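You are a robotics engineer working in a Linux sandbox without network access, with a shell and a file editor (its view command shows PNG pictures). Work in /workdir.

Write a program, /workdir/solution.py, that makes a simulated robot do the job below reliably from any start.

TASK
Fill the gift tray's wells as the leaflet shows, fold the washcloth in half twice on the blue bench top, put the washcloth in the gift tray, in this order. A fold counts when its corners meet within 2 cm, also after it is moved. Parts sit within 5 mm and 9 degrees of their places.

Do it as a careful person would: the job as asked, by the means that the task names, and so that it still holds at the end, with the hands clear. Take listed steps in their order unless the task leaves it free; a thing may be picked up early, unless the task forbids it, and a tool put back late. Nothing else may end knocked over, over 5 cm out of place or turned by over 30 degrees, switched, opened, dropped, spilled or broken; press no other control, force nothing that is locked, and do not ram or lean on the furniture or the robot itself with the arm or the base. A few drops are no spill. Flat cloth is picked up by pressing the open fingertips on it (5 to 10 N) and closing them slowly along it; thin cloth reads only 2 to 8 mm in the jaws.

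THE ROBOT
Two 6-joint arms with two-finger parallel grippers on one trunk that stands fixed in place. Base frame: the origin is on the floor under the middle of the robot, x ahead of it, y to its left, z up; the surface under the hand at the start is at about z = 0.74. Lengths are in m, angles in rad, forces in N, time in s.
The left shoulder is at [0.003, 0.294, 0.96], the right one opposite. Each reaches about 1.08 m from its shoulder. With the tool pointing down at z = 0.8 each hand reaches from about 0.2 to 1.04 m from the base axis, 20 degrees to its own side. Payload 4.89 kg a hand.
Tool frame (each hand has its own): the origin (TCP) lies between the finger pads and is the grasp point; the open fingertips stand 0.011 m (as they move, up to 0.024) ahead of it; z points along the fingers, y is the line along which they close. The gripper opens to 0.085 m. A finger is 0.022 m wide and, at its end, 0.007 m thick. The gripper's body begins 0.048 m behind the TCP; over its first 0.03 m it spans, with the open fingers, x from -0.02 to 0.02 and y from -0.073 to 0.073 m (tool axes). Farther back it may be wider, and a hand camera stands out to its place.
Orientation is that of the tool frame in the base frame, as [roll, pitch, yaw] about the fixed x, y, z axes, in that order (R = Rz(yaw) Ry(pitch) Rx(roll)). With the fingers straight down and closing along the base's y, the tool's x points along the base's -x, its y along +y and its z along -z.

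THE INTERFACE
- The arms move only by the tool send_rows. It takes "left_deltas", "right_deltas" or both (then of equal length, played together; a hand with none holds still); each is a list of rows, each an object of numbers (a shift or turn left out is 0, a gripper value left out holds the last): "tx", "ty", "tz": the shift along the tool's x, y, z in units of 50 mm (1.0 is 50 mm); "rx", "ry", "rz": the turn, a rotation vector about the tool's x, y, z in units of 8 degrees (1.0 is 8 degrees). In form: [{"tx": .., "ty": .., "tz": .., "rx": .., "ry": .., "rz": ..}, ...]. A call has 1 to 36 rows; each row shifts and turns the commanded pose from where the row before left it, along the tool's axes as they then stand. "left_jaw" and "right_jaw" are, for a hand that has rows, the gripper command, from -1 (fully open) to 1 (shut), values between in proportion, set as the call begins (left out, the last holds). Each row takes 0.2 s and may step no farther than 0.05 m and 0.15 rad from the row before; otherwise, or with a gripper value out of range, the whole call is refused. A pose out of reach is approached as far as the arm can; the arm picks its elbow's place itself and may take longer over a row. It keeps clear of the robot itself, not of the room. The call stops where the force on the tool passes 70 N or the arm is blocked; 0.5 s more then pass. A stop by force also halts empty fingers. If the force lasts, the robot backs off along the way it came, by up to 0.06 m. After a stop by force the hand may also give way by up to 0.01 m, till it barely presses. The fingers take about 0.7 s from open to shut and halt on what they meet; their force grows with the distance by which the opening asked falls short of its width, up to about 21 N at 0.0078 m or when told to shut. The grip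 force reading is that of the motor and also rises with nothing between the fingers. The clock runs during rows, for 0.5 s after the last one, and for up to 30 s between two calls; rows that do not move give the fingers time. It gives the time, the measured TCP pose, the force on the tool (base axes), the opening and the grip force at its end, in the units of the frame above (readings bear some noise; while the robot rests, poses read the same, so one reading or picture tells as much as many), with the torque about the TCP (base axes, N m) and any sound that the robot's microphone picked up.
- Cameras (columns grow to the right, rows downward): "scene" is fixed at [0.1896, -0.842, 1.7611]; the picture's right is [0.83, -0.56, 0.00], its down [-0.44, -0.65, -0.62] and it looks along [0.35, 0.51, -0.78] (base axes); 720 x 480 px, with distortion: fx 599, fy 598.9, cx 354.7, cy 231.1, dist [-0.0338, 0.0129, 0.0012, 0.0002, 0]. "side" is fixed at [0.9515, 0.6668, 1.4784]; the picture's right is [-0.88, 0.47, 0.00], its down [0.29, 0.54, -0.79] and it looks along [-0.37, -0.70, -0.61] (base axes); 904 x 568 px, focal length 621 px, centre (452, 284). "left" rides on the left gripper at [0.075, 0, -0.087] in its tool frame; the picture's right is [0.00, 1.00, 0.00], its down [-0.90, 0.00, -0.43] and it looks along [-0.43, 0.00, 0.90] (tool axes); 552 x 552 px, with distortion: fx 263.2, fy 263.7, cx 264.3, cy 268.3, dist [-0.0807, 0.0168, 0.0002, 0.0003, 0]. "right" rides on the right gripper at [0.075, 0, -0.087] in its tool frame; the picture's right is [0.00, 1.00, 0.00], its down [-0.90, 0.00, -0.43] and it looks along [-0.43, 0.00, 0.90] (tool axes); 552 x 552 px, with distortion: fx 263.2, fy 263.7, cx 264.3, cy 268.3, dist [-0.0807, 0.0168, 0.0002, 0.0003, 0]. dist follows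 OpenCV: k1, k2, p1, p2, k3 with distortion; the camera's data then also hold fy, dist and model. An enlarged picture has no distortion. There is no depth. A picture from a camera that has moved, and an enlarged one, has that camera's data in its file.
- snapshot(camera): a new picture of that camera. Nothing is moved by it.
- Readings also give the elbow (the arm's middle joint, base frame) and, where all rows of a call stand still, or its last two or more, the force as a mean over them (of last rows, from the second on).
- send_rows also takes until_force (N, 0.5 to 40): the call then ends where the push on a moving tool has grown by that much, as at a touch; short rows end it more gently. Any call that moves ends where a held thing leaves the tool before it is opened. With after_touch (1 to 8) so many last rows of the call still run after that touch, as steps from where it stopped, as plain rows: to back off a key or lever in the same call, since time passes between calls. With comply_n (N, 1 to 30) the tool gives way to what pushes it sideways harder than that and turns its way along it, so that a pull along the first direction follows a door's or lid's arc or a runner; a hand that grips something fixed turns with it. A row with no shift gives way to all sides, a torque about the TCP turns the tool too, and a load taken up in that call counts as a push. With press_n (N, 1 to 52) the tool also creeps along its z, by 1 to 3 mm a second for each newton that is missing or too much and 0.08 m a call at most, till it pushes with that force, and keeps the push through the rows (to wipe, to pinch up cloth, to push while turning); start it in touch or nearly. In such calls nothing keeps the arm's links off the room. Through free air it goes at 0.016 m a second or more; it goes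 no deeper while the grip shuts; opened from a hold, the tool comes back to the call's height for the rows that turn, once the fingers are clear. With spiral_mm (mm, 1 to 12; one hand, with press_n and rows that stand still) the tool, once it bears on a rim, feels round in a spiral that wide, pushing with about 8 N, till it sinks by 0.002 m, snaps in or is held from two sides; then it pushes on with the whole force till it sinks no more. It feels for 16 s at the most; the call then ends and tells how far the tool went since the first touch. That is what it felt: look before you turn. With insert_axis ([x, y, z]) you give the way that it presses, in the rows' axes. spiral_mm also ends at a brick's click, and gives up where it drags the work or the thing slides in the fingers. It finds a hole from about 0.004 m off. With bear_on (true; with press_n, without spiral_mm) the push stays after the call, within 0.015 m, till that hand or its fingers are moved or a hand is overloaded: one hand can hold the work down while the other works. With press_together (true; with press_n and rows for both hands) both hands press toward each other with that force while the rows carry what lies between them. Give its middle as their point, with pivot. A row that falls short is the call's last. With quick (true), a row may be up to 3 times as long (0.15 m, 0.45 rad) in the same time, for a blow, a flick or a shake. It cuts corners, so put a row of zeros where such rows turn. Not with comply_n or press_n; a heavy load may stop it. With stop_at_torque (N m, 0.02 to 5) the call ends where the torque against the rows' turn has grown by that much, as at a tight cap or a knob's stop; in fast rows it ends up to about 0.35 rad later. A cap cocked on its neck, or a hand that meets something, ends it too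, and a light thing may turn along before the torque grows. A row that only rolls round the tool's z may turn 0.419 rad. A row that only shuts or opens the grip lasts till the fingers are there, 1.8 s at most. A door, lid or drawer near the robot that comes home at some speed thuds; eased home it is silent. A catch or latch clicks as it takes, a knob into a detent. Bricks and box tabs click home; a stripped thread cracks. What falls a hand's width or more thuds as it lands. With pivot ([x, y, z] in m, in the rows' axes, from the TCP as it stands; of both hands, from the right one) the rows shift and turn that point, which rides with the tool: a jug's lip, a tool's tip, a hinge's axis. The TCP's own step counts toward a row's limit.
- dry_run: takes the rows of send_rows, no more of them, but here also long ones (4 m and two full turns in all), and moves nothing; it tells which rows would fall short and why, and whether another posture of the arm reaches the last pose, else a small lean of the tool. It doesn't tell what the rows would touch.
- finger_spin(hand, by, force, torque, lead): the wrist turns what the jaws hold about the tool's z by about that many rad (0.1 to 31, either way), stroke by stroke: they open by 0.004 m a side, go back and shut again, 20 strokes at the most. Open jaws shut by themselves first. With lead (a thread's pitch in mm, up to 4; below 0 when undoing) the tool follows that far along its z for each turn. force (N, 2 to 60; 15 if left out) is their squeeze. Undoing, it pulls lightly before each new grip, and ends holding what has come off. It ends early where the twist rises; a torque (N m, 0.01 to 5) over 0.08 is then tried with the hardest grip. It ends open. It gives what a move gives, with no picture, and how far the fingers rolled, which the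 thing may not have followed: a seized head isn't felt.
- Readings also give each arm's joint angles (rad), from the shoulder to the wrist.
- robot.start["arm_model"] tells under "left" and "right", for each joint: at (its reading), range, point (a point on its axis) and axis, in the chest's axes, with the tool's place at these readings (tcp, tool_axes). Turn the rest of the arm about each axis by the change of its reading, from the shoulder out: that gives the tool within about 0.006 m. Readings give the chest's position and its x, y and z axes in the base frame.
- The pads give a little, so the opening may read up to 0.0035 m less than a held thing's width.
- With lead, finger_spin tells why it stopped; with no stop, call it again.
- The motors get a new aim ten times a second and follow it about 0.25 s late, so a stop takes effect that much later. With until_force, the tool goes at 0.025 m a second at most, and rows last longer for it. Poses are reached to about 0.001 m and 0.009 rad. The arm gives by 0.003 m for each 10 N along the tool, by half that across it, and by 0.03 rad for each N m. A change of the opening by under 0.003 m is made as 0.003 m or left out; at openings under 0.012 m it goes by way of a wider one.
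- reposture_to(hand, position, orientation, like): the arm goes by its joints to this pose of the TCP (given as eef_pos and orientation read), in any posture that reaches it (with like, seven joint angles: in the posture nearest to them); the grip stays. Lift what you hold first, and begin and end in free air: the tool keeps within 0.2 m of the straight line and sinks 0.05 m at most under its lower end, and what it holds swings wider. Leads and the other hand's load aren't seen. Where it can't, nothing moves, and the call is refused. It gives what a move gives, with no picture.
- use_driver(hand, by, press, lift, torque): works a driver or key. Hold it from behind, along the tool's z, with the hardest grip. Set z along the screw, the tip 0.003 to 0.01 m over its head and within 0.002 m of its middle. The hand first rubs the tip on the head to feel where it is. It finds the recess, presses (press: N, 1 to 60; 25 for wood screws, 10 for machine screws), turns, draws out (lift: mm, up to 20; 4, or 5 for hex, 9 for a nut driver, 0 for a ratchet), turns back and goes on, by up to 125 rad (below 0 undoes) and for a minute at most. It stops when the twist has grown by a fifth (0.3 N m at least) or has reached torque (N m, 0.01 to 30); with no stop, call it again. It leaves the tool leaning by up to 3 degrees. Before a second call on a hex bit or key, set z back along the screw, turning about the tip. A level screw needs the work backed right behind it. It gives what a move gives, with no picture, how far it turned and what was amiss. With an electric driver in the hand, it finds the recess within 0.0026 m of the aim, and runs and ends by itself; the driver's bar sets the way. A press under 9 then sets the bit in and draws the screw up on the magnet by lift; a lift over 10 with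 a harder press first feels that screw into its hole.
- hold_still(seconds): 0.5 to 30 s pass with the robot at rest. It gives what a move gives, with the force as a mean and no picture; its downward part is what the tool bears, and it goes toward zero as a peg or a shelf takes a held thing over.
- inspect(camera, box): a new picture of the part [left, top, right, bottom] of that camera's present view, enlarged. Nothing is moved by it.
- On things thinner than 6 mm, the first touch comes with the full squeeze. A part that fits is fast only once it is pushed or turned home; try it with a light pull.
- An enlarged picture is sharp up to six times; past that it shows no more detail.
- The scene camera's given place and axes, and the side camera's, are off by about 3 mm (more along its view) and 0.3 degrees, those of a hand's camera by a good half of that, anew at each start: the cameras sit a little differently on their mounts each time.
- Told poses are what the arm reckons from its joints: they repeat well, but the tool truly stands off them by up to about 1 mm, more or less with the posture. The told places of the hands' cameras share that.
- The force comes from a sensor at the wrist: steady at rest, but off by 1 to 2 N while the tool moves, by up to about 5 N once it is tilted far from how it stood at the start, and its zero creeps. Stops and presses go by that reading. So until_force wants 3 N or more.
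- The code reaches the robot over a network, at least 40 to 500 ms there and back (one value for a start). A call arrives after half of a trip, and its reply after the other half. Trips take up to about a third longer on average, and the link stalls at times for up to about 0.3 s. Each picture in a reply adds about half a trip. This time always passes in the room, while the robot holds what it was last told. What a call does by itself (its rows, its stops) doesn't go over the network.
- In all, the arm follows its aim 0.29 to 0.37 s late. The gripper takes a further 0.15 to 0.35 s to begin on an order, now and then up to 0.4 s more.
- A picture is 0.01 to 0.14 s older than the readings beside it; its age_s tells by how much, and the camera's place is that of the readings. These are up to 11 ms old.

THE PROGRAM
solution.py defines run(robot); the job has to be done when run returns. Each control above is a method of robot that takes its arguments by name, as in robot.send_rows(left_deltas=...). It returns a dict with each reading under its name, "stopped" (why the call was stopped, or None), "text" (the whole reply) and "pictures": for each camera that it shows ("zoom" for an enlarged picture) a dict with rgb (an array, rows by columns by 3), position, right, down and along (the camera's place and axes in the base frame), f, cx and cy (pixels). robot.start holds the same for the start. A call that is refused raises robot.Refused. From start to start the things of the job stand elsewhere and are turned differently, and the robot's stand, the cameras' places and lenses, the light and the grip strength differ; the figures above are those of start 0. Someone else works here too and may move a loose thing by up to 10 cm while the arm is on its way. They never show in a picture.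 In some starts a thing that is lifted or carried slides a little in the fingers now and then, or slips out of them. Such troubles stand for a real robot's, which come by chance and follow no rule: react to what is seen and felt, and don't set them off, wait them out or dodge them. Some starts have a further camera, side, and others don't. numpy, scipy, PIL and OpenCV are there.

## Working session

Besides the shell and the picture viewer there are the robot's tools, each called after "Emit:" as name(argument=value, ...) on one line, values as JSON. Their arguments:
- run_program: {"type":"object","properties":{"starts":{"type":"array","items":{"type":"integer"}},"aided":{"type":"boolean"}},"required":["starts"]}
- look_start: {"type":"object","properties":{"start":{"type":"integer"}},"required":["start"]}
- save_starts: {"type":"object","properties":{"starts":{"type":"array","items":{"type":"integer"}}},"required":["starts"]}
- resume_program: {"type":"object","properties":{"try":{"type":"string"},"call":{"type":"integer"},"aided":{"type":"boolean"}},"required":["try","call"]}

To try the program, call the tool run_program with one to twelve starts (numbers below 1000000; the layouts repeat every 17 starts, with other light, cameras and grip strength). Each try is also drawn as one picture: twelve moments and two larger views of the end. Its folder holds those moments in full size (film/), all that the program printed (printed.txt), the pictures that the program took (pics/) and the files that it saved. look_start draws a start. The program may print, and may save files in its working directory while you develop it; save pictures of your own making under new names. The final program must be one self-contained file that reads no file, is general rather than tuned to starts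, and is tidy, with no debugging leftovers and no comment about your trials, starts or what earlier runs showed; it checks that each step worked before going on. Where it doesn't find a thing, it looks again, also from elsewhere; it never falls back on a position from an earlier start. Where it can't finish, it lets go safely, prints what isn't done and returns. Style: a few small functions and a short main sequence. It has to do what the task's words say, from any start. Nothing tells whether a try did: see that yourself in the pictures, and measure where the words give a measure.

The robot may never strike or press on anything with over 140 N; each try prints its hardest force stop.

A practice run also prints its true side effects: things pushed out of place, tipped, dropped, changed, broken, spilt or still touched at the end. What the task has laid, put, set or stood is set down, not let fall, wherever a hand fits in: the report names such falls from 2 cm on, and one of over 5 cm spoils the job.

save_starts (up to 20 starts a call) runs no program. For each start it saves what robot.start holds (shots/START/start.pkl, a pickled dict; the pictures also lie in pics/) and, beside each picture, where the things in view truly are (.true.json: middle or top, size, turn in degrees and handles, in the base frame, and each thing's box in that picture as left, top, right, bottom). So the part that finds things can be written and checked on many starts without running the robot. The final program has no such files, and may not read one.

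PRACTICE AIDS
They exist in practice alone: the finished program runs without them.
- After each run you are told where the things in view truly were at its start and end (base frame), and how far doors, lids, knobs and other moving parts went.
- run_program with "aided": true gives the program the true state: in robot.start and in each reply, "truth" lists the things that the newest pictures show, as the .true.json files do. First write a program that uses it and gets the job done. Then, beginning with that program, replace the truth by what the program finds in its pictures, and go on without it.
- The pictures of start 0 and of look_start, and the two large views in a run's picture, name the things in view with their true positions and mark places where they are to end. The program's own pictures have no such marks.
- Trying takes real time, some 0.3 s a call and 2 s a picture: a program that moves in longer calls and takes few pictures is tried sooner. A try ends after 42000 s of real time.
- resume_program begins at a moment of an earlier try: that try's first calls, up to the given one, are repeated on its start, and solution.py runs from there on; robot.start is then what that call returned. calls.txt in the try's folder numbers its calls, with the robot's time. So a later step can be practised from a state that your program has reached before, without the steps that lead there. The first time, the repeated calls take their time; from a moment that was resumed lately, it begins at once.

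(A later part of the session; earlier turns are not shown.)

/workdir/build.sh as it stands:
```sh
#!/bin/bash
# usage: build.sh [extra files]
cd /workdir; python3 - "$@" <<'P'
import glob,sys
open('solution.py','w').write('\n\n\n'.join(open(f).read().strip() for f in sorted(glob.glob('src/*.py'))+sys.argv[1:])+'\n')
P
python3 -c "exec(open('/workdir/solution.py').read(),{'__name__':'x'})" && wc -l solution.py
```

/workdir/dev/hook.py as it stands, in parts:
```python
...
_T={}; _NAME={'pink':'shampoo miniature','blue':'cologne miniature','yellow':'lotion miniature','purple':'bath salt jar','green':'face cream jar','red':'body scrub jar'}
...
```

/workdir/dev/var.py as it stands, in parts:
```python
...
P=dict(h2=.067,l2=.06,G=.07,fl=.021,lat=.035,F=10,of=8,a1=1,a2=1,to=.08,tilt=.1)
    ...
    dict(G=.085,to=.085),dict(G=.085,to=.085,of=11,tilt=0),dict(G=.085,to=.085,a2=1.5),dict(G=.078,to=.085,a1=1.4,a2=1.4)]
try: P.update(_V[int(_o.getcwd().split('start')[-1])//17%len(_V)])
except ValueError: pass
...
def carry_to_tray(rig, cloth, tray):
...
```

```bash
cd /workdir && ls runs/023_start2399 runs/023_start2399/pics runs/023_start2399/film; cat dev/mont.py; cat dev/hook.py; cat dev/clothonly.py
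```

```text
runs/023_start2399:
calls.txt
film
film.png
log.txt
p014.pkl
p017.pkl
p022.pkl
p025.pkl
p035.pkl
p038.pkl
p048.pkl
p050.pkl
p051.pkl
p054.pkl
p077.pkl
pics
printed.txt
solution.py

runs/023_start2399/film:
00_0s.png
01_13s.png
02_26s.png
03_41s.png
04_54s.png
05_66s.png
06_72s.png
07_86s.png
08_100s.png
09_114s.png
10_127s.png
11_139s.png

runs/023_start2399/pics:
000_left.json
000_left.png
000_right.json
000_right.png
000_scene.json
000_scene.png
000_side.json
000_side.png
002_left.json
002_left.png
003_right.json
003_right.png
006_right.json
006_right.png
008_right.json
008_right.png
011_right.json
011_right.png
013_left.json
013_left.png
014_right.json
014_right.png
017_right.json
017_right.png
021_right.json
021_right.png
027_right.json
027_right.png
031_right.json
031_right.png
044_right.json
044_right.png
048_right.json
048_right.png
061_right.json
061_right.png
063_left.json
063_left.png
064_right.json
064_right.png
068_right.json
068_right.png
097_right.json
097_right.png
import sys, cv2, numpy as np
def mont(files,out,cols=3,size=552):
    ims=[]
    for f in files:
        im=cv2.imread(f) if isinstance(f,str) else f
        k=size/max(im.shape[:2]); im=cv2.resize(im,None,fx=k,fy=k,interpolation=cv2.INTER_AREA if k<1 else cv2.INTER_CUBIC)
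        if isinstance(f,str): cv2.putText(im,'/'.join(f.split('/')[-3::2])[-28:],(4,14),0,0.45,(0,255,255),1)
        ims.append(im)
    H=max(i.shape[0] for i in ims); W=max(i.shape[1] for i in ims)
    ims=[cv2.copyMakeBorder(i,0,H-i.shape[0],0,W-i.shape[1],0) for i in ims]
    cols=min(cols,len(ims))
    while len(ims)%cols: ims.append(ims[0]*0)
    cv2.imwrite(out,np.vstack([np.hstack(ims[i:i+cols]) for i in range(0,len(ims),cols)]))
if __name__=='__main__':
    mont(sys.argv[4:],sys.argv[1],int(sys.argv[2]),int(sys.argv[3]))
# ---- dev hook
import sys as _sys, inspect as _ins, os as _os, traceback as _tb
_T={}; _NAME={'pink':'shampoo miniature','blue':'cologne miniature','yellow':'lotion miniature','purple':'bath salt jar','green':'face cream jar','red':'body scrub jar'}
def _keep(rep):
    for t in rep.get('truth',[]) or []: _T[t['name']+('_top' if 'top' in t else '')]=t
def _who():
    return '/'.join(f.function for f in _ins.stack(0)[:9][::-1] if f.function in _FN)
class _Proxy:
    def __init__(s,r): s.r=r; s.start=r.start; s.Refused=r.Refused; s.n=0; s.pic=0; _keep(r.start)
    def __getattr__(s,k):
        def call(**kw):
            rep=getattr(s.r,k)(**kw); s.n+=1; _keep(rep)
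            if k=='send_rows':
                hs=[h for h in SIDE if h+'_deltas' in kw and (any(len(r)>1 for r in kw[h+'_deltas']) or True)]
                print(' ',s.n,'%.0f'%rep['t'],_who(),len(kw[hs[0]+'_deltas']),*['%s %s g%.1f F%s'%(h[0],np.round(rep[h+'_eef_pos'],4).tolist(),rep[h+'_finger_gap']*1e3,np.round(rep[h+'_ft_force']).astype(int).tolist()) for h in hs],'STOP '+str(rep['stopped']) if rep['stopped'] else '')
                for l in rep['text'].split('\n'):
                    if not l.startswith(('left_','right_','t:','chest','truth','stopped','left joints','right joints')) and l.strip(): print('   TEXT',l[:200])
                if 'washcloth' in _T and any(w in _who() for w in _CLOTH): _C=np.array(_T['washcloth']['own_corners']); print('     cloth',np.round(_C*1e3).astype(int).tolist(),_T['washcloth']['top_z'],'S %.0f'%(np.linalg.norm((_C[:,None]-_C)[...,:2],axis=2).max()*1e3))
            else:
                print(' ',s.n,k,_who())
                if any(w in _who() for w in _CLOTH): 
                    import pickle; pickle.dump((next(iter(rep['pictures'].values())),dict(_T),_who()),open('p%03d.pkl'%s.n,'wb'))
            return rep
        return call
_SAVE=False
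_CLOTH=('fold','cloth','pinch','put_in','carry_to','slide')
_FN={k for k,v in list(globals().items()) if callable(v) and not k.startswith('_')}-{'run','fill_well'}
def _wrap(name,show):
    f=globals()[name]
    def g(*a,**k):
        r=f(*a,**k)
        try:
            m=show(r,*a)
            if m: print('>',name,m)
        except Exception as e: print('>',name,'?',repr(e))
        return r
    globals()[name]=g
def _mm(v): return np.round(np.array(v)*1e3,1).tolist()
def _part(P):
    if P is None: return 'None'
    t=_T.get(_NAME[P.colour])
    return '%s %s z%.3f %s'%(P.colour,_mm(P.xy),P.z,'LYING %.2f'%P.yaw if P.lying else '')+(' err %s tilt %s'%(_mm(P.xy-t['centre'][:2]),t['tilt']) if t else '')
_wrap('look_closely',lambda r,*a:_part(r[0]))
_wrap('read_label',lambda r,v,P:'%s rel %.0f'%(r[1],np.degrees(wrap(r[0]-angle_of(v.place[:2]-P.xy))))+(' err %.1f'%wrap(np.degrees(r[0])+90-_T[_NAME[P.colour]]['yaw'],360) if _T else ''))
_wrap('fit_wells',lambda r,*a:'%s %.1f mis %.2f %s'%(_mm(r[0].xy),np.degrees(r[0].yaw),r[2]*1e3,_mm(r[1]))+(' err %s'%_mm(r[0].xy-_T['gift tray']['centre'][:2]) if _T else ''))
_wrap('read_top_view',lambda r,*a:str(r and [round(w[0]/.059) for w in r.values()]))
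_wrap('survey',lambda r,*a:'tray %s %.1f parts %s'%(_mm(r.tray.xy),np.degrees(r.tray.yaw),{c:np.round(p.xy*1e3).tolist()+(['LY%.1f'%p.yaw] if p.lying else [])+([p.z] if p.z!=BENCH else []) for c,p in r.parts.items() if c not in a[1]}))
_wrap('plan_carry',lambda r,h,P,*a:str(r and (r[0],np.round(r[1],3).tolist(),np.round(carried(r[1],P,r[2]),3).tolist())))
_wrap('straighten',lambda r,*a:str(r))
_wrap('lies_as_measured',lambda r,*a:str(r))
_wrap('pinch',lambda r,rig,c,pl,*a:'%s %s'%(r,_mm([rig.gap(h) for h in pl])))
_wrap('grasp',lambda r,*a:str(r))
_wrap('take',lambda r,rig,h,P,at:'%s %s %s %s'%(r,h,P.colour,np.round(at,3).tolist()))
def _seated(r,rig,P,well,sc):
    t=_T.get(_NAME[P.colour]); y=_T.get('gift tray')
    if not t: return '%s %s'%(r,P.colour)
    return '%s %s pos %s z %.3f yaw %.0f tilt %s'%(r,P.colour,_mm(turned(np.subtract(t['centre'],y['centre'])[:2],-np.radians(y['yaw']))-well[:2]),t['foot_top_z'][0],wrap(t['yaw']-y['yaw'],360),t['tilt'])
_wrap('insert',_seated)
_wrap('find_cloth',lambda r,*a:None if 'survey' in _who() else ('None' if r is None else '%s yaw %.1f size %s'%(_mm(r.xy),np.degrees(r.yaw),_mm(2*r.half))+(' true %s'%[_mm(turned(np.array(c[:2])-r.xy,-r.yaw)) for c in _T['washcloth']['own_corners']] if _T else '')))
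_run=run
def run(robot):
    _sys.stdout=open('log.txt','w',buffering=1)
    try: _run(_Proxy(robot))
    except Exception: _tb.print_exc(file=_sys.stdout); raise
def fill_wells(rig, wells, seated): return survey(rig, seated)
def read_leaflet(rig): return {}
```

```bash
cd /workdir && sed -n '/TRANSFER/,$p' /dev/null; python3 - <<'E'
import re,ast,numpy as np,glob
for d in sorted(glob.glob('/workdir/runs/023_start*'),key=lambda f:int(f.split('start')[-1])//17%12):
    L=open(d+'/log.txt').read().split('\n'); o=[]; k=None
    for i,l in enumerate(L):
        if l.startswith('> pinch'): k=len(o)-1
        m=re.search(r'carry_to_tray(\S*) (\d+) .*r (\[.*?\]) g(\S+) F(\[.*?\])',l)
        if not m: continue
        c=next(x for x in L[i:i+4] if x.startswith('     cloth')); C=np.array(ast.literal_eval(c[11:c.index(']]')+2]),float)
        o.append((m[1].split('/')[-1][:3],ast.literal_eval(m[3]),float(m[4]),ast.literal_eval(m[5])[2],C,c.split()[-3]))
    s=int(d.split('start')[-1]); print('==',s,'v%d'%(s//17%12))
    for i,(n,p,g,F,C,top) in enumerate(o):
        j=1 if i<=k+1 else -1; ref=o[j]; w=np.array(ref[1][:2])*1e3-ref[4][1,:2]
        a=np.arctan2(w[1],w[0])+np.arctan2(35,60); v=np.array([np.cos(a),np.sin(a)]); u=np.array([v[1],-v[0]])
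        if i in (1,k,k+1) or i>k+3 and (i in (k+4,k+5,len(o)-1) or i%2): print(' ',n,'z%.0f g%.0f'%(p[2]*1e3-740,g),'b%.0f'%((C[1,:2]-np.array(p[:2])*1e3)@v),' '.join('%d,%d'%((C[q]-C[1])[:2]@u,(C[q]-C[1])[:2]@v) for q in (2,3,0)),'t'+top[3:],end=';')
    print()
E
```

```text
== 2461 v0
  tou z42 g70 b-53 0,-4 4,-6 1,8 t67;   z37 g18 b-30 0,-4 5,-5 9,4 t84;   z246 g17 b-19 0,-9 4,-12 11,-5 t94;   z52 g16 b-31 -1,3 3,0 7,13 t99;   z52 g16 b-31 -1,3 3,0 7,13 t99;  str z47 g39 b-41 -12,4 -7,0 -5,18 t94;  str z42 g60 b-51 -12,3 -9,0 -6,18 t87;  str z36 g80 b-41 -13,3 -12,0 -11,18 t87;   z174 g85 b-48 -14,3 -12,0 -14,17 t91;
== 2468 v1
  tou z43 g70 b-55 2,-4 0,-1 2,8 t69;   z38 g21 b-30 2,-3 0,-1 8,3 t85;   z246 g20 b-14 2,-12 2,-16 11,-13 t93;   z53 g17 b-27 0,-2 0,-1 9,5 t01;   z52 g17 b-27 0,-2 0,-1 9,5 t;  str z45 g40 b-36 -11,0 -12,-1 -5,4 t92;  str z38 g63 b-44 -12,-1 -14,-5 -7,3 t84;  str z31 g85 b-37 -13,-2 -17,-5 -16,11 t85;   z174 g85 b-40 -13,-3 -18,-7 -18,8 t85;
== 2489 v2
  tou z43 g70 b-54 4,-4 4,-7 1,7 t69;   z38 g19 b-32 3,-4 6,-7 2,2 t84;   z244 g18 b-21 4,-9 3,-13 5,-9 t91;   z77 g16 b44 -13,5 -20,6 -29,2 t34;   z74 g14 b-28 37,0 41,3 33,4 t2;   z58 g13 b-31 49,0 46,4 36,5 t03;  str z52 g38 b-32 63,0 64,7 54,7 t01;  str z45 g60 b-33 69,0 72,7 60,5 t;  str z36 g80 b-35 75,-1 77,7 63,12 t;   z174 g85 b-42 78,5 82,13 52,-6 t99;
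== 2305 v3
  tou z44 g70 b-52 2,-6 -1,-5 -1,3 t69;   z37 g20 b-28 3,-5 0,-5 2,1 t84;   z246 g18 b-16 2,-10 0,-14 7,-11 t94;   z51 g17 b-45 2,1 -2,0 -1,8 t99;   z50 g17 b-45 1,1 -2,0 -2,7 t99;  str z44 g40 b-39 17,-13 14,-17 12,-7 t94;  str z40 g63 b-39 23,-18 22,-25 17,-15 t86;  str z34 g85 b-40 23,-17 21,-21 11,-10 t86;   z175 g85 b-41 25,-18 23,-23 13,-13 t85;
== 2328 v4
  tou z43 g78 b-57 3,-3 2,-4 1,8 t69;   z36 g18 b-27 2,-3 2,-4 9,1 t86;   z245 g18 b-12 3,-13 2,-16 12,-14 t95;   z52 g16 b-26 -2,0 -3,0 7,3 t02;   z52 g16 b-27 -3,1 -3,0 6,4 t02;  str z49 g30 b-31 -6,0 -6,0 0,5 t98;  str z44 g52 b-43 -8,-2 -8,-3 -7,7 t91;  str z38 g74 b-47 -8,-3 -11,-3 -9,7 t88;   z175 g85 b-42 -9,-4 -14,-4 -16,8 t9;   z175 g85 b-42 -9,-4 -14,-4 -16,8 t9;
== 2329 v5
  tou z44 g78 b-58 0,-1 0,-5 0,11 t68;   z37 g19 b-29 0,-1 3,-5 13,2 t87;   z245 g19 b-11 -1,-10 0,-16 10,-14 t95;   z51 g18 b-32 -2,-2 0,-4 11,3 t;   z50 g18 b-32 -2,-2 0,-3 12,4 t99;  str z48 g30 b-37 -2,0 0,-4 4,5 t97;  str z41 g52 b-49 -3,0 -1,-1 4,10 t9;  str z35 g75 b-59 -2,1 0,0 3,15 t79;   z174 g85 b-60 -4,0 -3,0 -3,16 t81;   z174 g85 b-60 -4,0 -3,0 -3,16 t81;
== 2351 v6
  tou z43 g78 b-53 3,-6 0,-2 1,6 t69;   z38 g18 b-21 2,-4 0,-3 4,2 t9;   z245 g17 b-8 0,-8 1,-13 8,-13 t98;   z51 g16 b-23 -4,4 -6,4 5,6 t03;   z51 g16 b-23 -4,4 -6,4 4,6 t03;  str z48 g29 b-29 -6,3 -8,5 0,12 t;  str z43 g52 b-38 -7,3 -11,4 -5,16 t98;  str z37 g74 b-37 -9,1 -15,4 -10,15 t95;   z175 g85 b-34 -9,0 -14,2 -10,10 t01;   z175 g85 b-34 -9,0 -14,2 -10,10 t01;
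== 2372 v7
  tou z43 g78 b-61 1,-5 0,-6 0,5 t67;   z37 g21 b-35 1,-5 3,-7 9,-2 t88;   z246 g20 b-18 2,-13 2,-19 16,-22 t96;   z52 g18 b-31 -3,2 -1,1 9,0 t05;   z52 g18 b-31 -3,2 -1,1 9,0 t04;  str z49 g29 b-36 -4,2 -3,1 3,5 t01;  str z45 g52 b-49 -7,1 -6,1 -4,10 t93;  str z39 g74 b-59 -8,2 -8,2 -6,16 t84;   z174 g85 b-60 -9,2 -11,2 -11,16 t84;   z174 g85 b-60 -9,2 -11,2 -11,16 t84;
== 2393 v8
  tou z43 g85 b-57 0,-5 -4,0 -2,13 t68;   z37 g21 b-23 0,-4 -3,0 1,6 t86;   z245 g20 b2 -1,-13 -6,-16 2,-20 t95;   z50 g17 b-21 -4,0 -6,1 -1,6 t03;   z49 g17 b-22 -4,0 -6,2 -1,7 t01;  str z47 g30 b-27 -4,0 -6,2 -4,9 t99;  str z43 g52 b-41 -5,0 -8,6 -6,17 t95;  str z38 g75 b-53 -6,1 -11,9 -9,23 t82;   z174 g85 b-53 -7,0 -13,6 -11,20 t8;   z174 g85 b-53 -7,0 -13,6 -11,20 t8;
== 2399 v9
  tou z43 g85 b-60 4,-4 2,-6 0,6 t69;   z36 g22 b-31 3,-3 3,-6 3,1 t88;   z245 g21 b-15 3,-10 1,-14 5,-11 t97;   z51 g19 b-29 2,-2 1,-3 4,3 t02;   z49 g19 b-30 2,-2 1,-3 4,4 t01;  str z47 g30 b-34 1,-1 0,-4 2,4 t99;  str z42 g52 b-45 1,-1 0,-3 2,7 t94;  str z35 g74 b-58 1,0 0,-1 0,12 t84;   z173 g85 b-66 0,0 -1,0 -2,12 t82;   z174 g85 b-66 0,0 -1,0 -2,12 t82;
== 2420 v10
  tou z43 g85 b-59 0,-4 1,-2 0,13 t69;   z37 g19 b-26 0,-4 0,-1 2,8 t87;   z245 g18 b-5 -1,-9 -1,-13 4,-13 t96;   z49 g16 b-32 0,1 1,3 6,12 t04;   z46 g16 b-33 0,2 0,4 5,13 t05;  str z45 g30 b-39 0,3 1,3 5,16 t05;  str z40 g52 b-53 0,3 0,4 5,22 t91;  str z35 g74 b-59 1,2 1,2 1,18 t79;   z174 g85 b-55 1,0 1,0 0,15 t75;   z174 g85 b-55 1,0 1,0 0,15 t75;
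== 2445 v11
  tou z43 g78 b-56 1,-5 -2,-2 1,7 t69;   z38 g19 b-26 2,-4 -1,-1 7,1 t84;   z246 g18 b-10 1,-10 0,-15 10,-15 t93;   z50 g16 b-41 -5,-7 -13,-5 -9,3 t99;   z49 g16 b-40 -5,-7 -13,-5 -9,3 t99;  str z47 g29 b-37 -4,-9 -12,-8 -6,-1 t99;  str z42 g52 b-28 -1,-11 -9,-11 1,-13 t97;  str z37 g74 b-21 -4,-12 -12,-13 1,-16 t98;   z173 g85 b-19 -2,-15 0,-23 -2,-18 t03;   z173 g85 b-19 -2,-15 0,-23 -2,-18 t03;
```

```bash
cd /workdir && python3 dev/mont.py /tmp/m.png 4 400 $(for s in 2461 2468 2489 2305 2328 2329 2351 2372 2393 2399 2420 2445; do ls runs/023_start$s/pics/*_right.png | tail -1; done)
```

```text
(no output)
```

View /tmp/m.png

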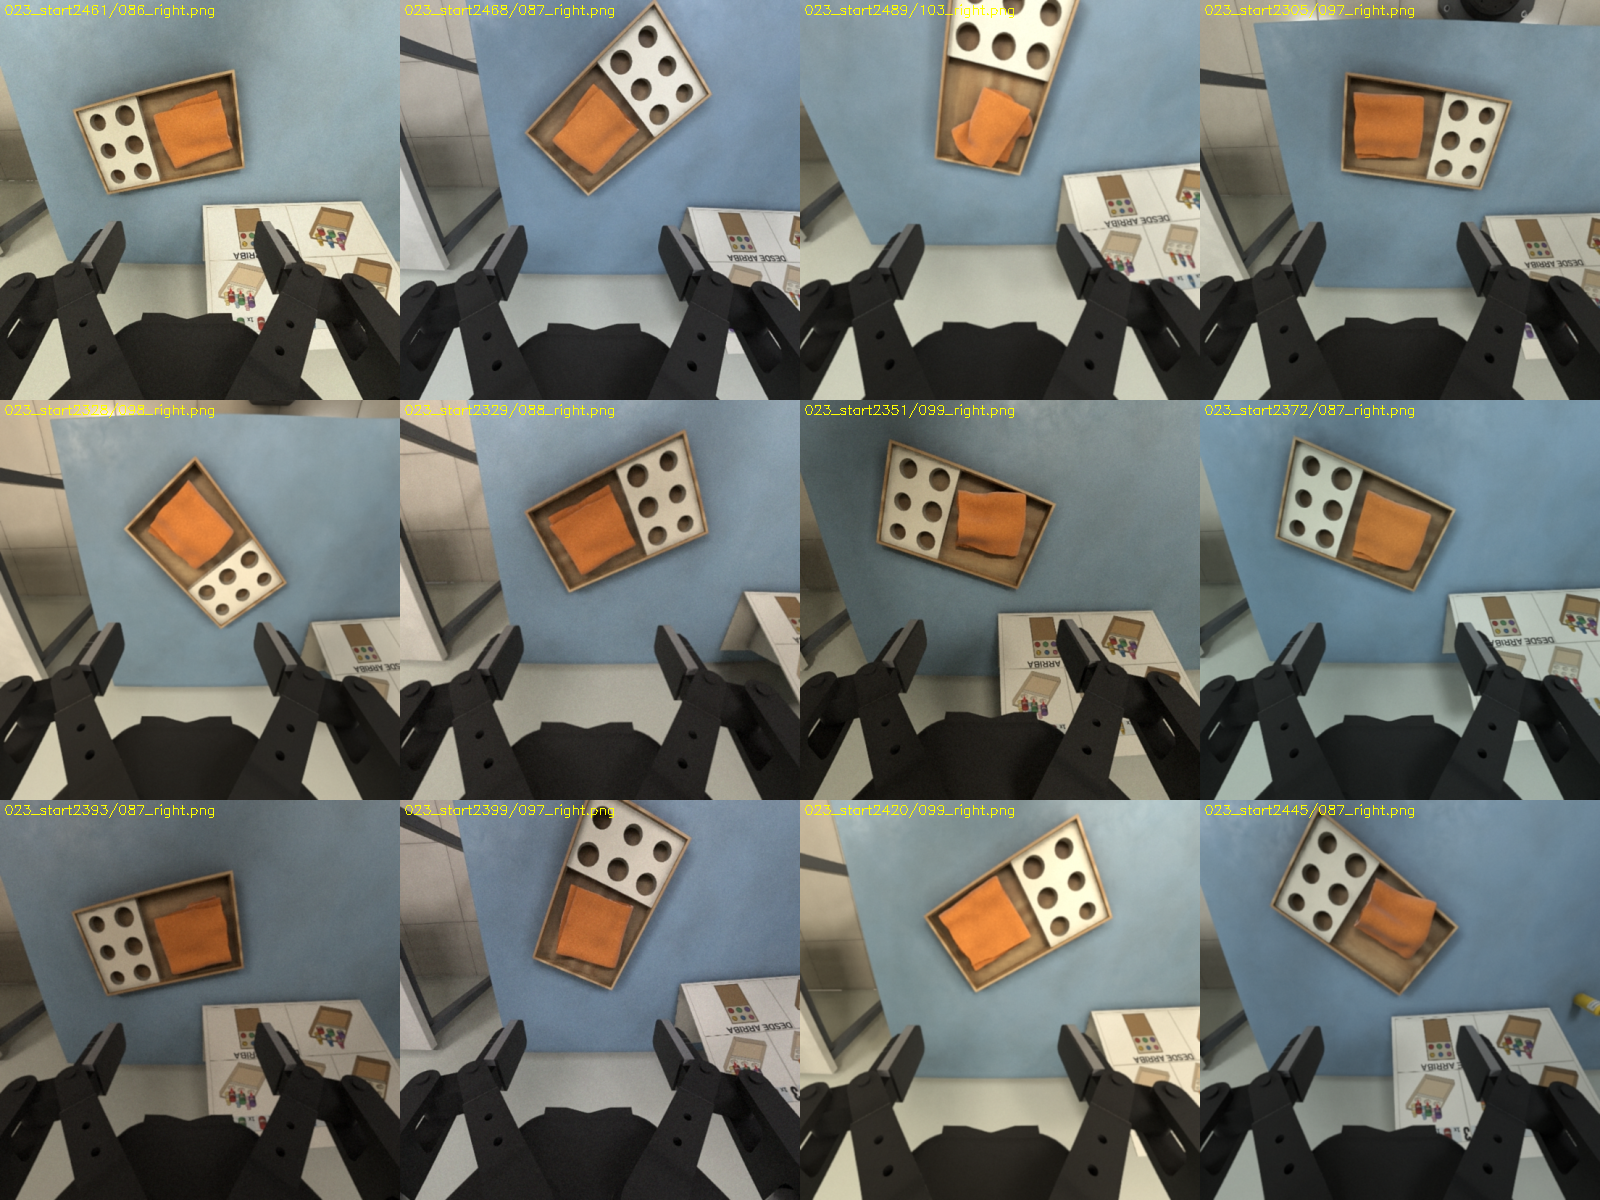

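```bash
cd /workdir && python3 - <<'E'
s=open('dev/var.py').read()
a=s.index("P=dict("); b=s.index("try: P.update")
s=s[:a]+'''P=dict(h2=.067,l2=.06,G=.085,fl=.021,lat=.035,F=10,of=11,a1=1,a2=1.25,to=.085,tilt=0)
_V=[dict(),dict(),dict(a2=1),dict(a2=1.5),
    dict(lat=.05),dict(lat=.05,a2=1.5),dict(lat=.065),dict(fl=.027),
    dict(fl=.027,lat=.05),dict(of=8,a2=1.5),dict(of=14),dict(tilt=-.05)]
'''+s[b:]
open('dev/var.py','w').write(s)
s=open('dev/hook.py').read()
s=s.replace("print('     cloth',np.round(_C*1e3).astype(int).tolist(),","print('     cloth',np.round(_C*1e3).astype(int).tolist(),'M%d,%d'%tuple(np.array(_T['washcloth']['centre'][:2])*1e3),")
open('dev/hook.py','w').write(s)
E
cat > dev/ct.py <<'E'
import re,ast,sys,numpy as np,glob
# transfer trace in the cloth's own frame (v toward the second crease)
for d in sorted(glob.glob('/workdir/runs/%s_start*'%sys.argv[1]),key=lambda f:int(f.split('start')[-1])//17%12):
    L=open(d+'/log.txt').read().split('\n'); o=[]; k=None; pg=''
    for i,l in enumerate(L):
        if l.startswith('> pinch'): k=len(o)-1; pg=l.split()[-1]
        m=re.search(r'carry_to_tray(\S*) (\d+) .*r (\[.*?\]) g(\S+) F(\[.*?\])',l)
        if not m: continue
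        c=next(x for x in L[i:i+4] if x.startswith('     cloth')); C=np.array(ast.literal_eval(c[11:c.index(']]')+2]),float)
        o.append((ast.literal_eval(m[3]),float(m[4]),C,c.split()[-3],np.array(eval(c.split()[-4][1:])),c.split()[-1]))
    s=int(d.split('start')[-1]); print(s,'v%d'%(s//17%12),pg,end=' ')
    if not o: print(); continue
    for i,(p,g,C,top,M,S) in enumerate(o):
        ref=o[1 if i<=k+1 else -1]; w=ref[4]-ref[2][:,:2].mean(0)
        a=np.arctan2(w[1],w[0])+np.pi/4; v=np.array([np.cos(a),np.sin(a)]); u=np.array([v[1],-v[0]])
        if i in (1,k+5,len(o)-1) or len(sys.argv)>2 and i>=k: print('| g%.0f'%g,' '.join('%d,%d'%((C[q]-C[1])[:2]@u,(C[q]-C[1])[:2]@v) for q in (2,3,0)),'t'+top[3:],'S'+S,end=' ')
    T=open(d+'/printed.txt').read() if 0 else ''
    print([l[9:40] for l in L if l.startswith('Stopped')] or '')
E
cat > dev/starts.py <<'E'
import sys
k0,off=int(sys.argv[1]),int(sys.argv[2])
print([17*(k0+v)+(off+3*v)%17 for v in range(12)])
E
./build.sh dev/clothonly.py dev/var.py dev/hook.py; python3 dev/starts.py 156 0
```

```text
1120 solution.py
[2652, 2672, 2692, 2712, 2732, 2752, 2755, 2775, 2795, 2815, 2835, 2855]
```

Emit:
run_program(starts=[2652,2672,2692,2712,2732,2752,2755,2775,2795,2815,2835,2855], aided=true)

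```text
start 2652: the program ran to its end; ended at 138 s after 71 calls; force stops 0; side effects: none; picture: runs/024_start2652/film.png
truly, at the start (base frame, m): gift tray middle [0.673, -0.572, 0.756], turned 25.0 degrees; shampoo miniature middle [0.632, 0.351, 0.784], turned -135.0 degrees; cologne miniature middle [0.771, 0.072, 0.756], turned -7.0 degrees; lotion miniature middle [0.497, 0.083, 0.784], turned -68.0 degrees; bath salt jar middle [0.648, 0.069, 0.766], turned 149.0 degrees; face cream jar middle [0.722, 0.238, 0.766], turned -10.0 degrees; body scrub jar middle [0.675, 0.134, 0.766], turned 168.0 degrees; washcloth middle [0.643, -0.131, 0.743], its own corners [[0.495, -0.004, 0.743], [0.516, -0.278, 0.743], [0.793, -0.258, 0.743], [0.772, 0.018, 0.744]], 100% lying open; blue bench top top [0.73, -0.15, 0.74], turned 90.0 degrees; gift tray top [0.699, -0.628, 0.745], turned 25.0 degrees; leaflet middle [0.938, -0.033, 0.873], turned -92.0 degrees
truly, at the end (base frame, m): gift tray middle [0.673, -0.572, 0.756], turned 25.0 degrees; shampoo miniature middle [0.632, 0.351, 0.784], turned -135.0 degrees; cologne miniature middle [0.771, 0.072, 0.756], turned -7.0 degrees; lotion miniature middle [0.497, 0.083, 0.784], turned -68.0 degrees; bath salt jar middle [0.648, 0.069, 0.766], turned 149.0 degrees; face cream jar middle [0.722, 0.238, 0.766], turned -10.0 degrees; body scrub jar middle [0.675, 0.134, 0.766], turned 168.0 degrees; washcloth middle [0.7, -0.621, 0.759], its own corners [[0.623, -0.589, 0.768], [0.613, -0.601, 0.748], [0.61, -0.596, 0.756], [0.609, -0.595, 0.762]], 25% lying open; blue bench top top [0.73, -0.15, 0.74], turned 90.0 degrees; gift tray top [0.699, -0.628, 0.745], turned 25.0 degrees

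start 2672: the program ran to its end; ended at 123 s after 71 calls; force stops 0; side effects: none; picture: runs/024_start2672/film.png
truly, at the start (base frame, m): gift tray middle [0.762, -0.426, 0.756], turned 42.0 degrees; shampoo miniature middle [0.946, 0.25, 0.784], turned 91.0 degrees; cologne miniature middle [0.695, 0.367, 0.784], turned -143.0 degrees; lotion miniature middle [0.68, 0.201, 0.784], turned 59.0 degrees; bath salt jar middle [0.617, 0.42, 0.766], turned 10.0 degrees; face cream jar middle [0.741, 0.289, 0.766], turned -21.0 degrees; body scrub jar middle [0.883, 0.451, 0.766], turned 89.0 degrees; washcloth middle [0.746, 0.0, 0.743], its own corners [[0.593, 0.12, 0.743], [0.626, -0.153, 0.743], [0.901, -0.121, 0.743], [0.869, 0.154, 0.744]], 100% lying open; blue bench top top [0.88, 0.0, 0.74], turned 90.0 degrees; gift tray top [0.804, -0.472, 0.745], turned 42.0 degrees
truly, at the end (base frame, m): gift tray middle [0.762, -0.426, 0.756], turned 42.0 degrees; shampoo miniature middle [0.946, 0.25, 0.784], turned 91.0 degrees; cologne miniature middle [0.695, 0.367, 0.784], turned -143.0 degrees; lotion miniature middle [0.68, 0.201, 0.784], turned 59.0 degrees; bath salt jar middle [0.617, 0.42, 0.766], turned 10.0 degrees; face cream jar middle [0.741, 0.289, 0.766], turned -21.0 degrees; body scrub jar middle [0.883, 0.451, 0.766], turned 89.0 degrees; washcloth middle [0.806, -0.464, 0.759], its own corners [[0.723, -0.461, 0.77], [0.719, -0.473, 0.748], [0.714, -0.472, 0.756], [0.71, -0.468, 0.762]], 25% lying open; blue bench top top [0.88, 0.0, 0.74], turned 90.0 degrees; gift tray top [0.804, -0.472, 0.745], turned 42.0 degrees

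start 2692: the program ran to its end; ended at 155 s after 79 calls; force stops 0; side effects: none; picture: runs/024_start2692/film.png
truly, at the start (base frame, m): gift tray middle [0.799, -0.457, 0.756], turned 30.0 degrees; shampoo miniature middle [0.809, 0.126, 0.784], turned -178.0 degrees; cologne miniature middle [0.814, 0.288, 0.784], turned 95.0 degrees; lotion miniature middle [0.911, 0.268, 0.784], turned -105.0 degrees; bath salt jar middle [0.822, 0.43, 0.766], turned -20.0 degrees; face cream jar middle [0.831, 0.227, 0.766], turned 171.0 degrees; body scrub jar middle [0.643, 0.107, 0.766], turned 123.0 degrees; washcloth middle [0.811, -0.07, 0.743], its own corners [[0.646, 0.036, 0.743], [0.704, -0.233, 0.743], [0.976, -0.177, 0.743], [0.919, 0.095, 0.744]], 100% lying open; blue bench top top [0.93, -0.1, 0.74], turned 90.0 degrees; gift tray top [0.831, -0.511, 0.745], turned 30.0 degrees
truly, at the end (base frame, m): gift tray middle [0.799, -0.457, 0.756], turned 30.0 degrees; shampoo miniature middle [0.809, 0.126, 0.784], turned -178.0 degrees; cologne miniature middle [0.814, 0.288, 0.784], turned 95.0 degrees; lotion miniature middle [0.911, 0.268, 0.784], turned -105.0 degrees; bath salt jar middle [0.822, 0.43, 0.766], turned -20.0 degrees; face cream jar middle [0.831, 0.227, 0.766], turned 171.0 degrees; body scrub jar middle [0.643, 0.107, 0.766], turned 123.0 degrees; washcloth middle [0.834, -0.523, 0.762], its own corners [[0.909, -0.544, 0.769], [0.924, -0.537, 0.748], [0.924, -0.54, 0.755], [0.924, -0.539, 0.761]], 23% lying open; blue bench top top [0.93, -0.1, 0.74], turned 90.0 degrees; gift tray top [0.831, -0.511, 0.745], turned 30.0 degrees

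start 2712: the program ran to its end; ended at 127 s after 71 calls; force stops 0; side effects: none; picture: runs/024_start2712/film.png
truly, at the start (base frame, m): gift tray middle [0.778, -0.426, 0.756], turned 157.0 degrees; shampoo miniature middle [0.754, 0.16, 0.784], turned -80.0 degrees; cologne miniature middle [0.655, 0.146, 0.784], turned -110.0 degrees; lotion miniature middle [0.75, 0.28, 0.784], turned 57.0 degrees; bath salt jar middle [0.828, 0.281, 0.766], turned -17.0 degrees; face cream jar middle [0.631, 0.215, 0.766], turned 175.0 degrees; body scrub jar middle [0.573, 0.426, 0.766], turned 56.0 degrees; washcloth middle [0.71, -0.02, 0.743], its own corners [[0.546, 0.086, 0.743], [0.604, -0.183, 0.743], [0.876, -0.127, 0.743], [0.819, 0.145, 0.744]], 100% lying open; blue bench top top [0.83, -0.05, 0.74], turned 90.0 degrees; gift tray top [0.802, -0.368, 0.745], turned 157.0 degrees
truly, at the end (base frame, m): gift tray middle [0.778, -0.426, 0.756], turned 157.0 degrees; shampoo miniature middle [0.754, 0.16, 0.784], turned -80.0 degrees; cologne miniature middle [0.655, 0.146, 0.784], turned -110.0 degrees; lotion miniature middle [0.75, 0.28, 0.784], turned 57.0 degrees; bath salt jar middle [0.828, 0.281, 0.766], turned -17.0 degrees; face cream jar middle [0.631, 0.215, 0.766], turned 175.0 degrees; body scrub jar middle [0.573, 0.426, 0.766], turned 56.0 degrees; washcloth middle [0.797, -0.376, 0.759], its own corners [[0.829, -0.452, 0.769], [0.844, -0.452, 0.748], [0.845, -0.455, 0.756], [0.844, -0.458, 0.762]], 25% lying open; blue bench top top [0.83, -0.05, 0.74], turned 90.0 degrees; gift tray top [0.802, -0.368, 0.745], turned 157.0 degrees

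start 2732: the program ran to its end; ended at 127 s after 71 calls; force stops 0; side effects: none; picture: runs/024_start2732/film.png
truly, at the start (base frame, m): gift tray middle [0.675, -0.471, 0.756], turned 136.0 degrees; shampoo miniature middle [0.815, 0.19, 0.784], turned -142.0 degrees; cologne miniature middle [0.798, 0.383, 0.784], turned -73.0 degrees; lotion miniature middle [0.641, 0.342, 0.784], turned -166.0 degrees; bath salt jar middle [0.608, 0.147, 0.766], turned -112.0 degrees; face cream jar middle [0.538, 0.314, 0.766], turned 57.0 degrees; body scrub jar middle [0.781, 0.255, 0.766], turned 7.0 degrees; washcloth middle [0.704, -0.021, 0.743], its own corners [[0.539, 0.082, 0.743], [0.6, -0.186, 0.743], [0.871, -0.125, 0.743], [0.811, 0.146, 0.744]], 100% lying open; blue bench top top [0.78, -0.1, 0.74], turned 90.0 degrees; gift tray top [0.718, -0.426, 0.745], turned 136.0 degrees; leaflet middle [1.004, -0.083, 0.873], turned -89.0 degrees
truly, at the end (base frame, m): gift tray middle [0.675, -0.471, 0.756], turned 136.0 degrees; shampoo miniature middle [0.815, 0.19, 0.784], turned -142.0 degrees; cologne miniature middle [0.798, 0.383, 0.784], turned -73.0 degrees; lotion miniature middle [0.641, 0.342, 0.784], turned -166.0 degrees; bath salt jar middle [0.608, 0.147, 0.766], turned -112.0 degrees; face cream jar middle [0.538, 0.314, 0.766], turned 57.0 degrees; body scrub jar middle [0.781, 0.255, 0.766], turned 7.0 degrees; washcloth middle [0.713, -0.432, 0.759], its own corners [[0.717, -0.514, 0.77], [0.721, -0.523, 0.748], [0.721, -0.524, 0.756], [0.724, -0.526, 0.763]], 24% lying open; blue bench top top [0.78, -0.1, 0.74], turned 90.0 degrees; gift tray top [0.718, -0.426, 0.745], turned 136.0 degrees

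start 2752: the program ran to its end; ended at 144 s after 71 calls; force stops 0; side effects: none; picture: runs/024_start2752/film.png
truly, at the start (base frame, m): gift tray middle [0.805, -0.43, 0.756], turned 172.0 degrees; shampoo miniature middle [0.689, 0.249, 0.784], turned -13.0 degrees; cologne miniature middle [0.76, 0.185, 0.784], turned -43.0 degrees; lotion miniature middle [0.72, 0.352, 0.784], turned -45.0 degrees; bath salt jar middle [0.59, 0.273, 0.766], turned -119.0 degrees; face cream jar middle [0.944, 0.354, 0.766], turned 53.0 degrees; body scrub jar middle [0.634, 0.34, 0.766], turned -2.0 degrees; washcloth middle [0.76, -0.02, 0.743], its own corners [[0.596, 0.085, 0.743], [0.654, -0.184, 0.743], [0.926, -0.127, 0.743], [0.869, 0.145, 0.744]], 100% lying open; blue bench top top [0.88, -0.05, 0.74], turned 90.0 degrees; gift tray top [0.814, -0.368, 0.745], turned 172.0 degrees
truly, at the end (base frame, m): gift tray middle [0.805, -0.43, 0.756], turned 172.0 degrees; shampoo miniature middle [0.689, 0.249, 0.784], turned -13.0 degrees; cologne miniature middle [0.76, 0.185, 0.784], turned -43.0 degrees; lotion miniature middle [0.72, 0.352, 0.784], turned -45.0 degrees; bath salt jar middle [0.59, 0.273, 0.766], turned -119.0 degrees; face cream jar middle [0.944, 0.354, 0.766], turned 53.0 degrees; body scrub jar middle [0.634, 0.34, 0.766], turned -2.0 degrees; washcloth middle [0.812, -0.377, 0.759], its own corners [[0.859, -0.444, 0.769], [0.872, -0.442, 0.748], [0.872, -0.446, 0.756], [0.871, -0.45, 0.763]], 25% lying open; blue bench top top [0.88, -0.05, 0.74], turned 90.0 degrees; gift tray top [0.814, -0.368, 0.745], turned 172.0 degrees

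start 2755: the program ran to its end; ended at 117 s after 71 calls; force stops 0; side effects: none; picture: runs/024_start2755/film.png
truly, at the start (base frame, m): gift tray middle [0.781, -0.505, 0.756], turned -100.0 degrees; shampoo miniature middle [0.709, 0.178, 0.784], turned 104.0 degrees; cologne miniature middle [0.691, 0.349, 0.784], turned -42.0 degrees; lotion miniature middle [0.584, 0.061, 0.784], turned -156.0 degrees; bath salt jar middle [0.656, 0.1, 0.766], turned -91.0 degrees; face cream jar middle [0.537, 0.153, 0.766], turned -90.0 degrees; body scrub jar middle [0.904, 0.226, 0.766], turned 43.0 degrees; washcloth middle [0.711, -0.12, 0.743], its own corners [[0.546, -0.014, 0.743], [0.604, -0.283, 0.743], [0.876, -0.227, 0.743], [0.819, 0.045, 0.744]], 100% lying open; blue bench top top [0.83, -0.15, 0.74], turned 90.0 degrees; gift tray top [0.719, -0.493, 0.745], turned -100.0 degrees
truly, at the end (base frame, m): gift tray middle [0.781, -0.505, 0.756], turned -100.0 degrees; shampoo miniature middle [0.709, 0.178, 0.784], turned 104.0 degrees; cologne miniature middle [0.691, 0.349, 0.784], turned -42.0 degrees; lotion miniature middle [0.584, 0.061, 0.784], turned -156.0 degrees; bath salt jar middle [0.656, 0.1, 0.766], turned -91.0 degrees; face cream jar middle [0.537, 0.153, 0.766], turned -90.0 degrees; body scrub jar middle [0.904, 0.226, 0.766], turned 43.0 degrees; washcloth middle [0.716, -0.496, 0.761], its own corners [[0.644, -0.534, 0.77], [0.641, -0.542, 0.748], [0.642, -0.548, 0.757], [0.638, -0.546, 0.763]], 24% lying open; blue bench top top [0.83, -0.15, 0.74], turned 90.0 degrees; gift tray top [0.719, -0.493, 0.745], turned -100.0 degrees

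start 2775: the program ran to its end; ended at 123 s after 71 calls; force stops 0; side effects: none; picture: runs/024_start2775/film.png
truly, at the start (base frame, m): gift tray middle [0.746, -0.436, 0.756], turned -83.0 degrees; shampoo miniature middle [0.529, 0.299, 0.784], turned -137.0 degrees; cologne miniature middle [0.714, 0.324, 0.784], turned 45.0 degrees; lotion miniature middle [0.57, 0.429, 0.784], turned -84.0 degrees; bath salt jar middle [0.608, 0.308, 0.766], turned -20.0 degrees; face cream jar middle [0.708, 0.516, 0.766], turned -34.0 degrees; body scrub jar middle [0.58, 0.492, 0.766], turned -85.0 degrees; washcloth middle [0.697, 0.028, 0.743], its own corners [[0.564, 0.17, 0.743], [0.554, -0.105, 0.743], [0.831, -0.116, 0.743], [0.843, 0.161, 0.744]], 100% lying open; blue bench top top [0.83, 0.05, 0.74], turned 90.0 degrees; gift tray top [0.684, -0.443, 0.745], turned -83.0 degrees
truly, at the end (base frame, m): gift tray middle [0.746, -0.436, 0.756], turned -83.0 degrees; shampoo miniature middle [0.529, 0.299, 0.784], turned -137.0 degrees; cologne miniature middle [0.714, 0.324, 0.784], turned 45.0 degrees; lotion miniature middle [0.57, 0.429, 0.784], turned -84.0 degrees; bath salt jar middle [0.608, 0.308, 0.766], turned -20.0 degrees; face cream jar middle [0.708, 0.516, 0.766], turned -34.0 degrees; body scrub jar middle [0.58, 0.492, 0.766], turned -85.0 degrees; washcloth middle [0.677, -0.431, 0.762], its own corners [[0.621, -0.491, 0.761], [0.625, -0.448, 0.748], [0.623, -0.503, 0.748], [0.62, -0.505, 0.754]], 24% lying open; blue bench top top [0.83, 0.05, 0.74], turned 90.0 degrees; gift tray top [0.684, -0.443, 0.745], turned -83.0 degrees

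start 2795: the program ran to its end; ended at 189 s after 99 calls; force stops 0; side effects: none; picture: runs/024_start2795/film.png
truly, at the start (base frame, m): gift tray middle [0.835, -0.302, 0.756], turned 77.0 degrees; shampoo miniature middle [0.804, 0.331, 0.784], turned -96.0 degrees; cologne miniature middle [0.844, 0.239, 0.784], turned -106.0 degrees; lotion miniature middle [0.661, 0.295, 0.784], turned -179.0 degrees; bath salt jar middle [0.688, 0.369, 0.766], turned -107.0 degrees; face cream jar middle [0.723, 0.512, 0.766], turned -85.0 degrees; body scrub jar middle [0.694, 0.439, 0.766], turned 29.0 degrees; washcloth middle [0.825, 0.083, 0.743], its own corners [[0.669, 0.199, 0.743], [0.71, -0.073, 0.743], [0.984, -0.033, 0.743], [0.942, 0.242, 0.744]], 100% lying open; blue bench top top [0.93, 0.0, 0.74], turned 90.0 degrees; gift tray top [0.896, -0.316, 0.745], turned 77.0 degrees
truly, at the end (base frame, m): gift tray middle [0.827, -0.317, 0.756], turned 72.0 degrees; shampoo miniature middle [0.804, 0.331, 0.784], turned -96.0 degrees; cologne miniature middle [0.844, 0.239, 0.784], turned -106.0 degrees; lotion miniature middle [0.661, 0.295, 0.784], turned -179.0 degrees; bath salt jar middle [0.688, 0.369, 0.766], turned -107.0 degrees; face cream jar middle [0.723, 0.512, 0.766], turned -85.0 degrees; body scrub jar middle [0.694, 0.439, 0.766], turned 29.0 degrees; washcloth middle [0.908, -0.338, 0.769], its own corners [[0.981, -0.335, 0.766], [0.903, -0.39, 0.749], [0.94, -0.39, 0.748], [0.967, -0.374, 0.748]], 18% lying open; blue bench top top [0.93, 0.0, 0.74], turned 90.0 degrees; gift tray top [0.887, -0.337, 0.745], turned 72.0 degrees

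start 2815: the program ran to its end; ended at 161 s after 79 calls; force stops 0; side effects: none; picture: runs/024_start2815/film.png
truly, at the start (base frame, m): gift tray middle [0.587, -0.38, 0.756], turned -8.0 degrees; shampoo miniature middle [0.877, 0.333, 0.784], turned -30.0 degrees; cologne miniature middle [0.728, 0.356, 0.784], turned -122.0 degrees; lotion miniature middle [0.518, 0.384, 0.784], turned 87.0 degrees; bath salt jar middle [0.816, 0.424, 0.766], turned -155.0 degrees; face cream jar middle [0.683, 0.494, 0.766], turned 22.0 degrees; body scrub jar middle [0.673, 0.246, 0.766], turned -43.0 degrees; washcloth middle [0.598, -0.007, 0.743], its own corners [[0.433, 0.096, 0.743], [0.495, -0.172, 0.743], [0.766, -0.111, 0.743], [0.704, 0.16, 0.744]], 100% lying open; blue bench top top [0.73, 0.0, 0.74], turned 90.0 degrees; gift tray top [0.578, -0.442, 0.745], turned -8.0 degrees; leaflet middle [0.883, 0.017, 0.873], turned -89.0 degrees
truly, at the end (base frame, m): gift tray middle [0.587, -0.38, 0.756], turned -8.0 degrees; shampoo miniature middle [0.877, 0.333, 0.784], turned -30.0 degrees; cologne miniature middle [0.728, 0.356, 0.784], turned -122.0 degrees; lotion miniature middle [0.518, 0.384, 0.784], turned 87.0 degrees; bath salt jar middle [0.816, 0.424, 0.766], turned -155.0 degrees; face cream jar middle [0.683, 0.494, 0.766], turned 22.0 degrees; body scrub jar middle [0.673, 0.246, 0.766], turned -43.0 degrees; washcloth middle [0.576, -0.451, 0.76], its own corners [[0.624, -0.52, 0.768], [0.639, -0.515, 0.748], [0.64, -0.518, 0.755], [0.641, -0.518, 0.762]], 25% lying open; blue bench top top [0.73, 0.0, 0.74], turned 90.0 degrees; gift tray top [0.578, -0.442, 0.745], turned -8.0 degrees

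start 2835: the program ran to its end; ended at 137 s after 71 calls; force stops 0; side effects: none; picture: runs/024_start2835/film.png
truly, at the start (base frame, m): gift tray middle [0.752, -0.517, 0.756], turned -168.0 degrees; shampoo miniature middle [0.747, 0.212, 0.784], turned -40.0 degrees; cologne miniature middle [0.855, 0.144, 0.784], turned 28.0 degrees; lotion miniature middle [0.675, 0.137, 0.784], turned 100.0 degrees; bath salt jar middle [0.574, 0.087, 0.766], turned -29.0 degrees; face cream jar middle [0.629, 0.209, 0.766], turned 112.0 degrees; body scrub jar middle [0.543, 0.257, 0.766], turned -51.0 degrees; washcloth middle [0.661, -0.12, 0.743], its own corners [[0.496, -0.014, 0.743], [0.554, -0.283, 0.743], [0.826, -0.227, 0.743], [0.769, 0.045, 0.744]], 100% lying open; blue bench top top [0.78, -0.15, 0.74], turned 90.0 degrees; gift tray top [0.739, -0.456, 0.745], turned -168.0 degrees
truly, at the end (base frame, m): gift tray middle [0.752, -0.517, 0.756], turned -168.0 degrees; shampoo miniature middle [0.747, 0.212, 0.784], turned -40.0 degrees; cologne miniature middle [0.855, 0.144, 0.784], turned 28.0 degrees; lotion miniature middle [0.675, 0.137, 0.784], turned 100.0 degrees; bath salt jar middle [0.574, 0.087, 0.766], turned -29.0 degrees; face cream jar middle [0.629, 0.209, 0.766], turned 112.0 degrees; body scrub jar middle [0.543, 0.257, 0.766], turned -51.0 degrees; washcloth middle [0.745, -0.448, 0.758], its own corners [[0.675, -0.402, 0.768], [0.669, -0.407, 0.748], [0.665, -0.409, 0.756], [0.659, -0.406, 0.762]], 25% lying open; blue bench top top [0.78, -0.15, 0.74], turned 90.0 degrees; gift tray top [0.739, -0.456, 0.745], turned -168.0 degrees

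start 2855: the program ran to its end; ended at 140 s after 79 calls; force stops 0; side effects: none; picture: runs/024_start2855/film.png
truly, at the start (base frame, m): gift tray middle [0.788, -0.347, 0.756], turned -49.0 degrees; shampoo miniature middle [0.78, 0.278, 0.784], turned 165.0 degrees; cologne miniature middle [0.587, 0.336, 0.784], turned -143.0 degrees; lotion miniature middle [0.608, 0.485, 0.784], turned 52.0 degrees; bath salt jar middle [0.699, 0.426, 0.766], turned 80.0 degrees; face cream jar middle [0.792, 0.413, 0.766], turned 43.0 degrees; body scrub jar middle [0.903, 0.329, 0.766], turned -131.0 degrees; washcloth middle [0.784, 0.036, 0.743], its own corners [[0.621, 0.142, 0.743], [0.678, -0.127, 0.743], [0.95, -0.071, 0.743], [0.893, 0.201, 0.744]], 100% lying open; blue bench top top [0.88, 0.05, 0.74], turned 90.0 degrees; gift tray top [0.741, -0.388, 0.745], turned -49.0 degrees
truly, at the end (base frame, m): gift tray middle [0.788, -0.347, 0.756], turned -49.0 degrees; shampoo miniature middle [0.78, 0.278, 0.784], turned 165.0 degrees; cologne miniature middle [0.587, 0.336, 0.784], turned -143.0 degrees; lotion miniature middle [0.608, 0.485, 0.784], turned 52.0 degrees; bath salt jar middle [0.699, 0.426, 0.766], turned 80.0 degrees; face cream jar middle [0.792, 0.413, 0.766], turned 43.0 degrees; body scrub jar middle [0.903, 0.329, 0.766], turned -131.0 degrees; washcloth middle [0.735, -0.391, 0.762], its own corners [[0.725, -0.472, 0.765], [0.74, -0.475, 0.748], [0.74, -0.481, 0.754], [0.738, -0.485, 0.76]], 24% lying open; blue bench top top [0.88, 0.05, 0.74], turned 90.0 degrees; gift tray top [0.741, -0.388, 0.745], turned -49.0 degrees
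```

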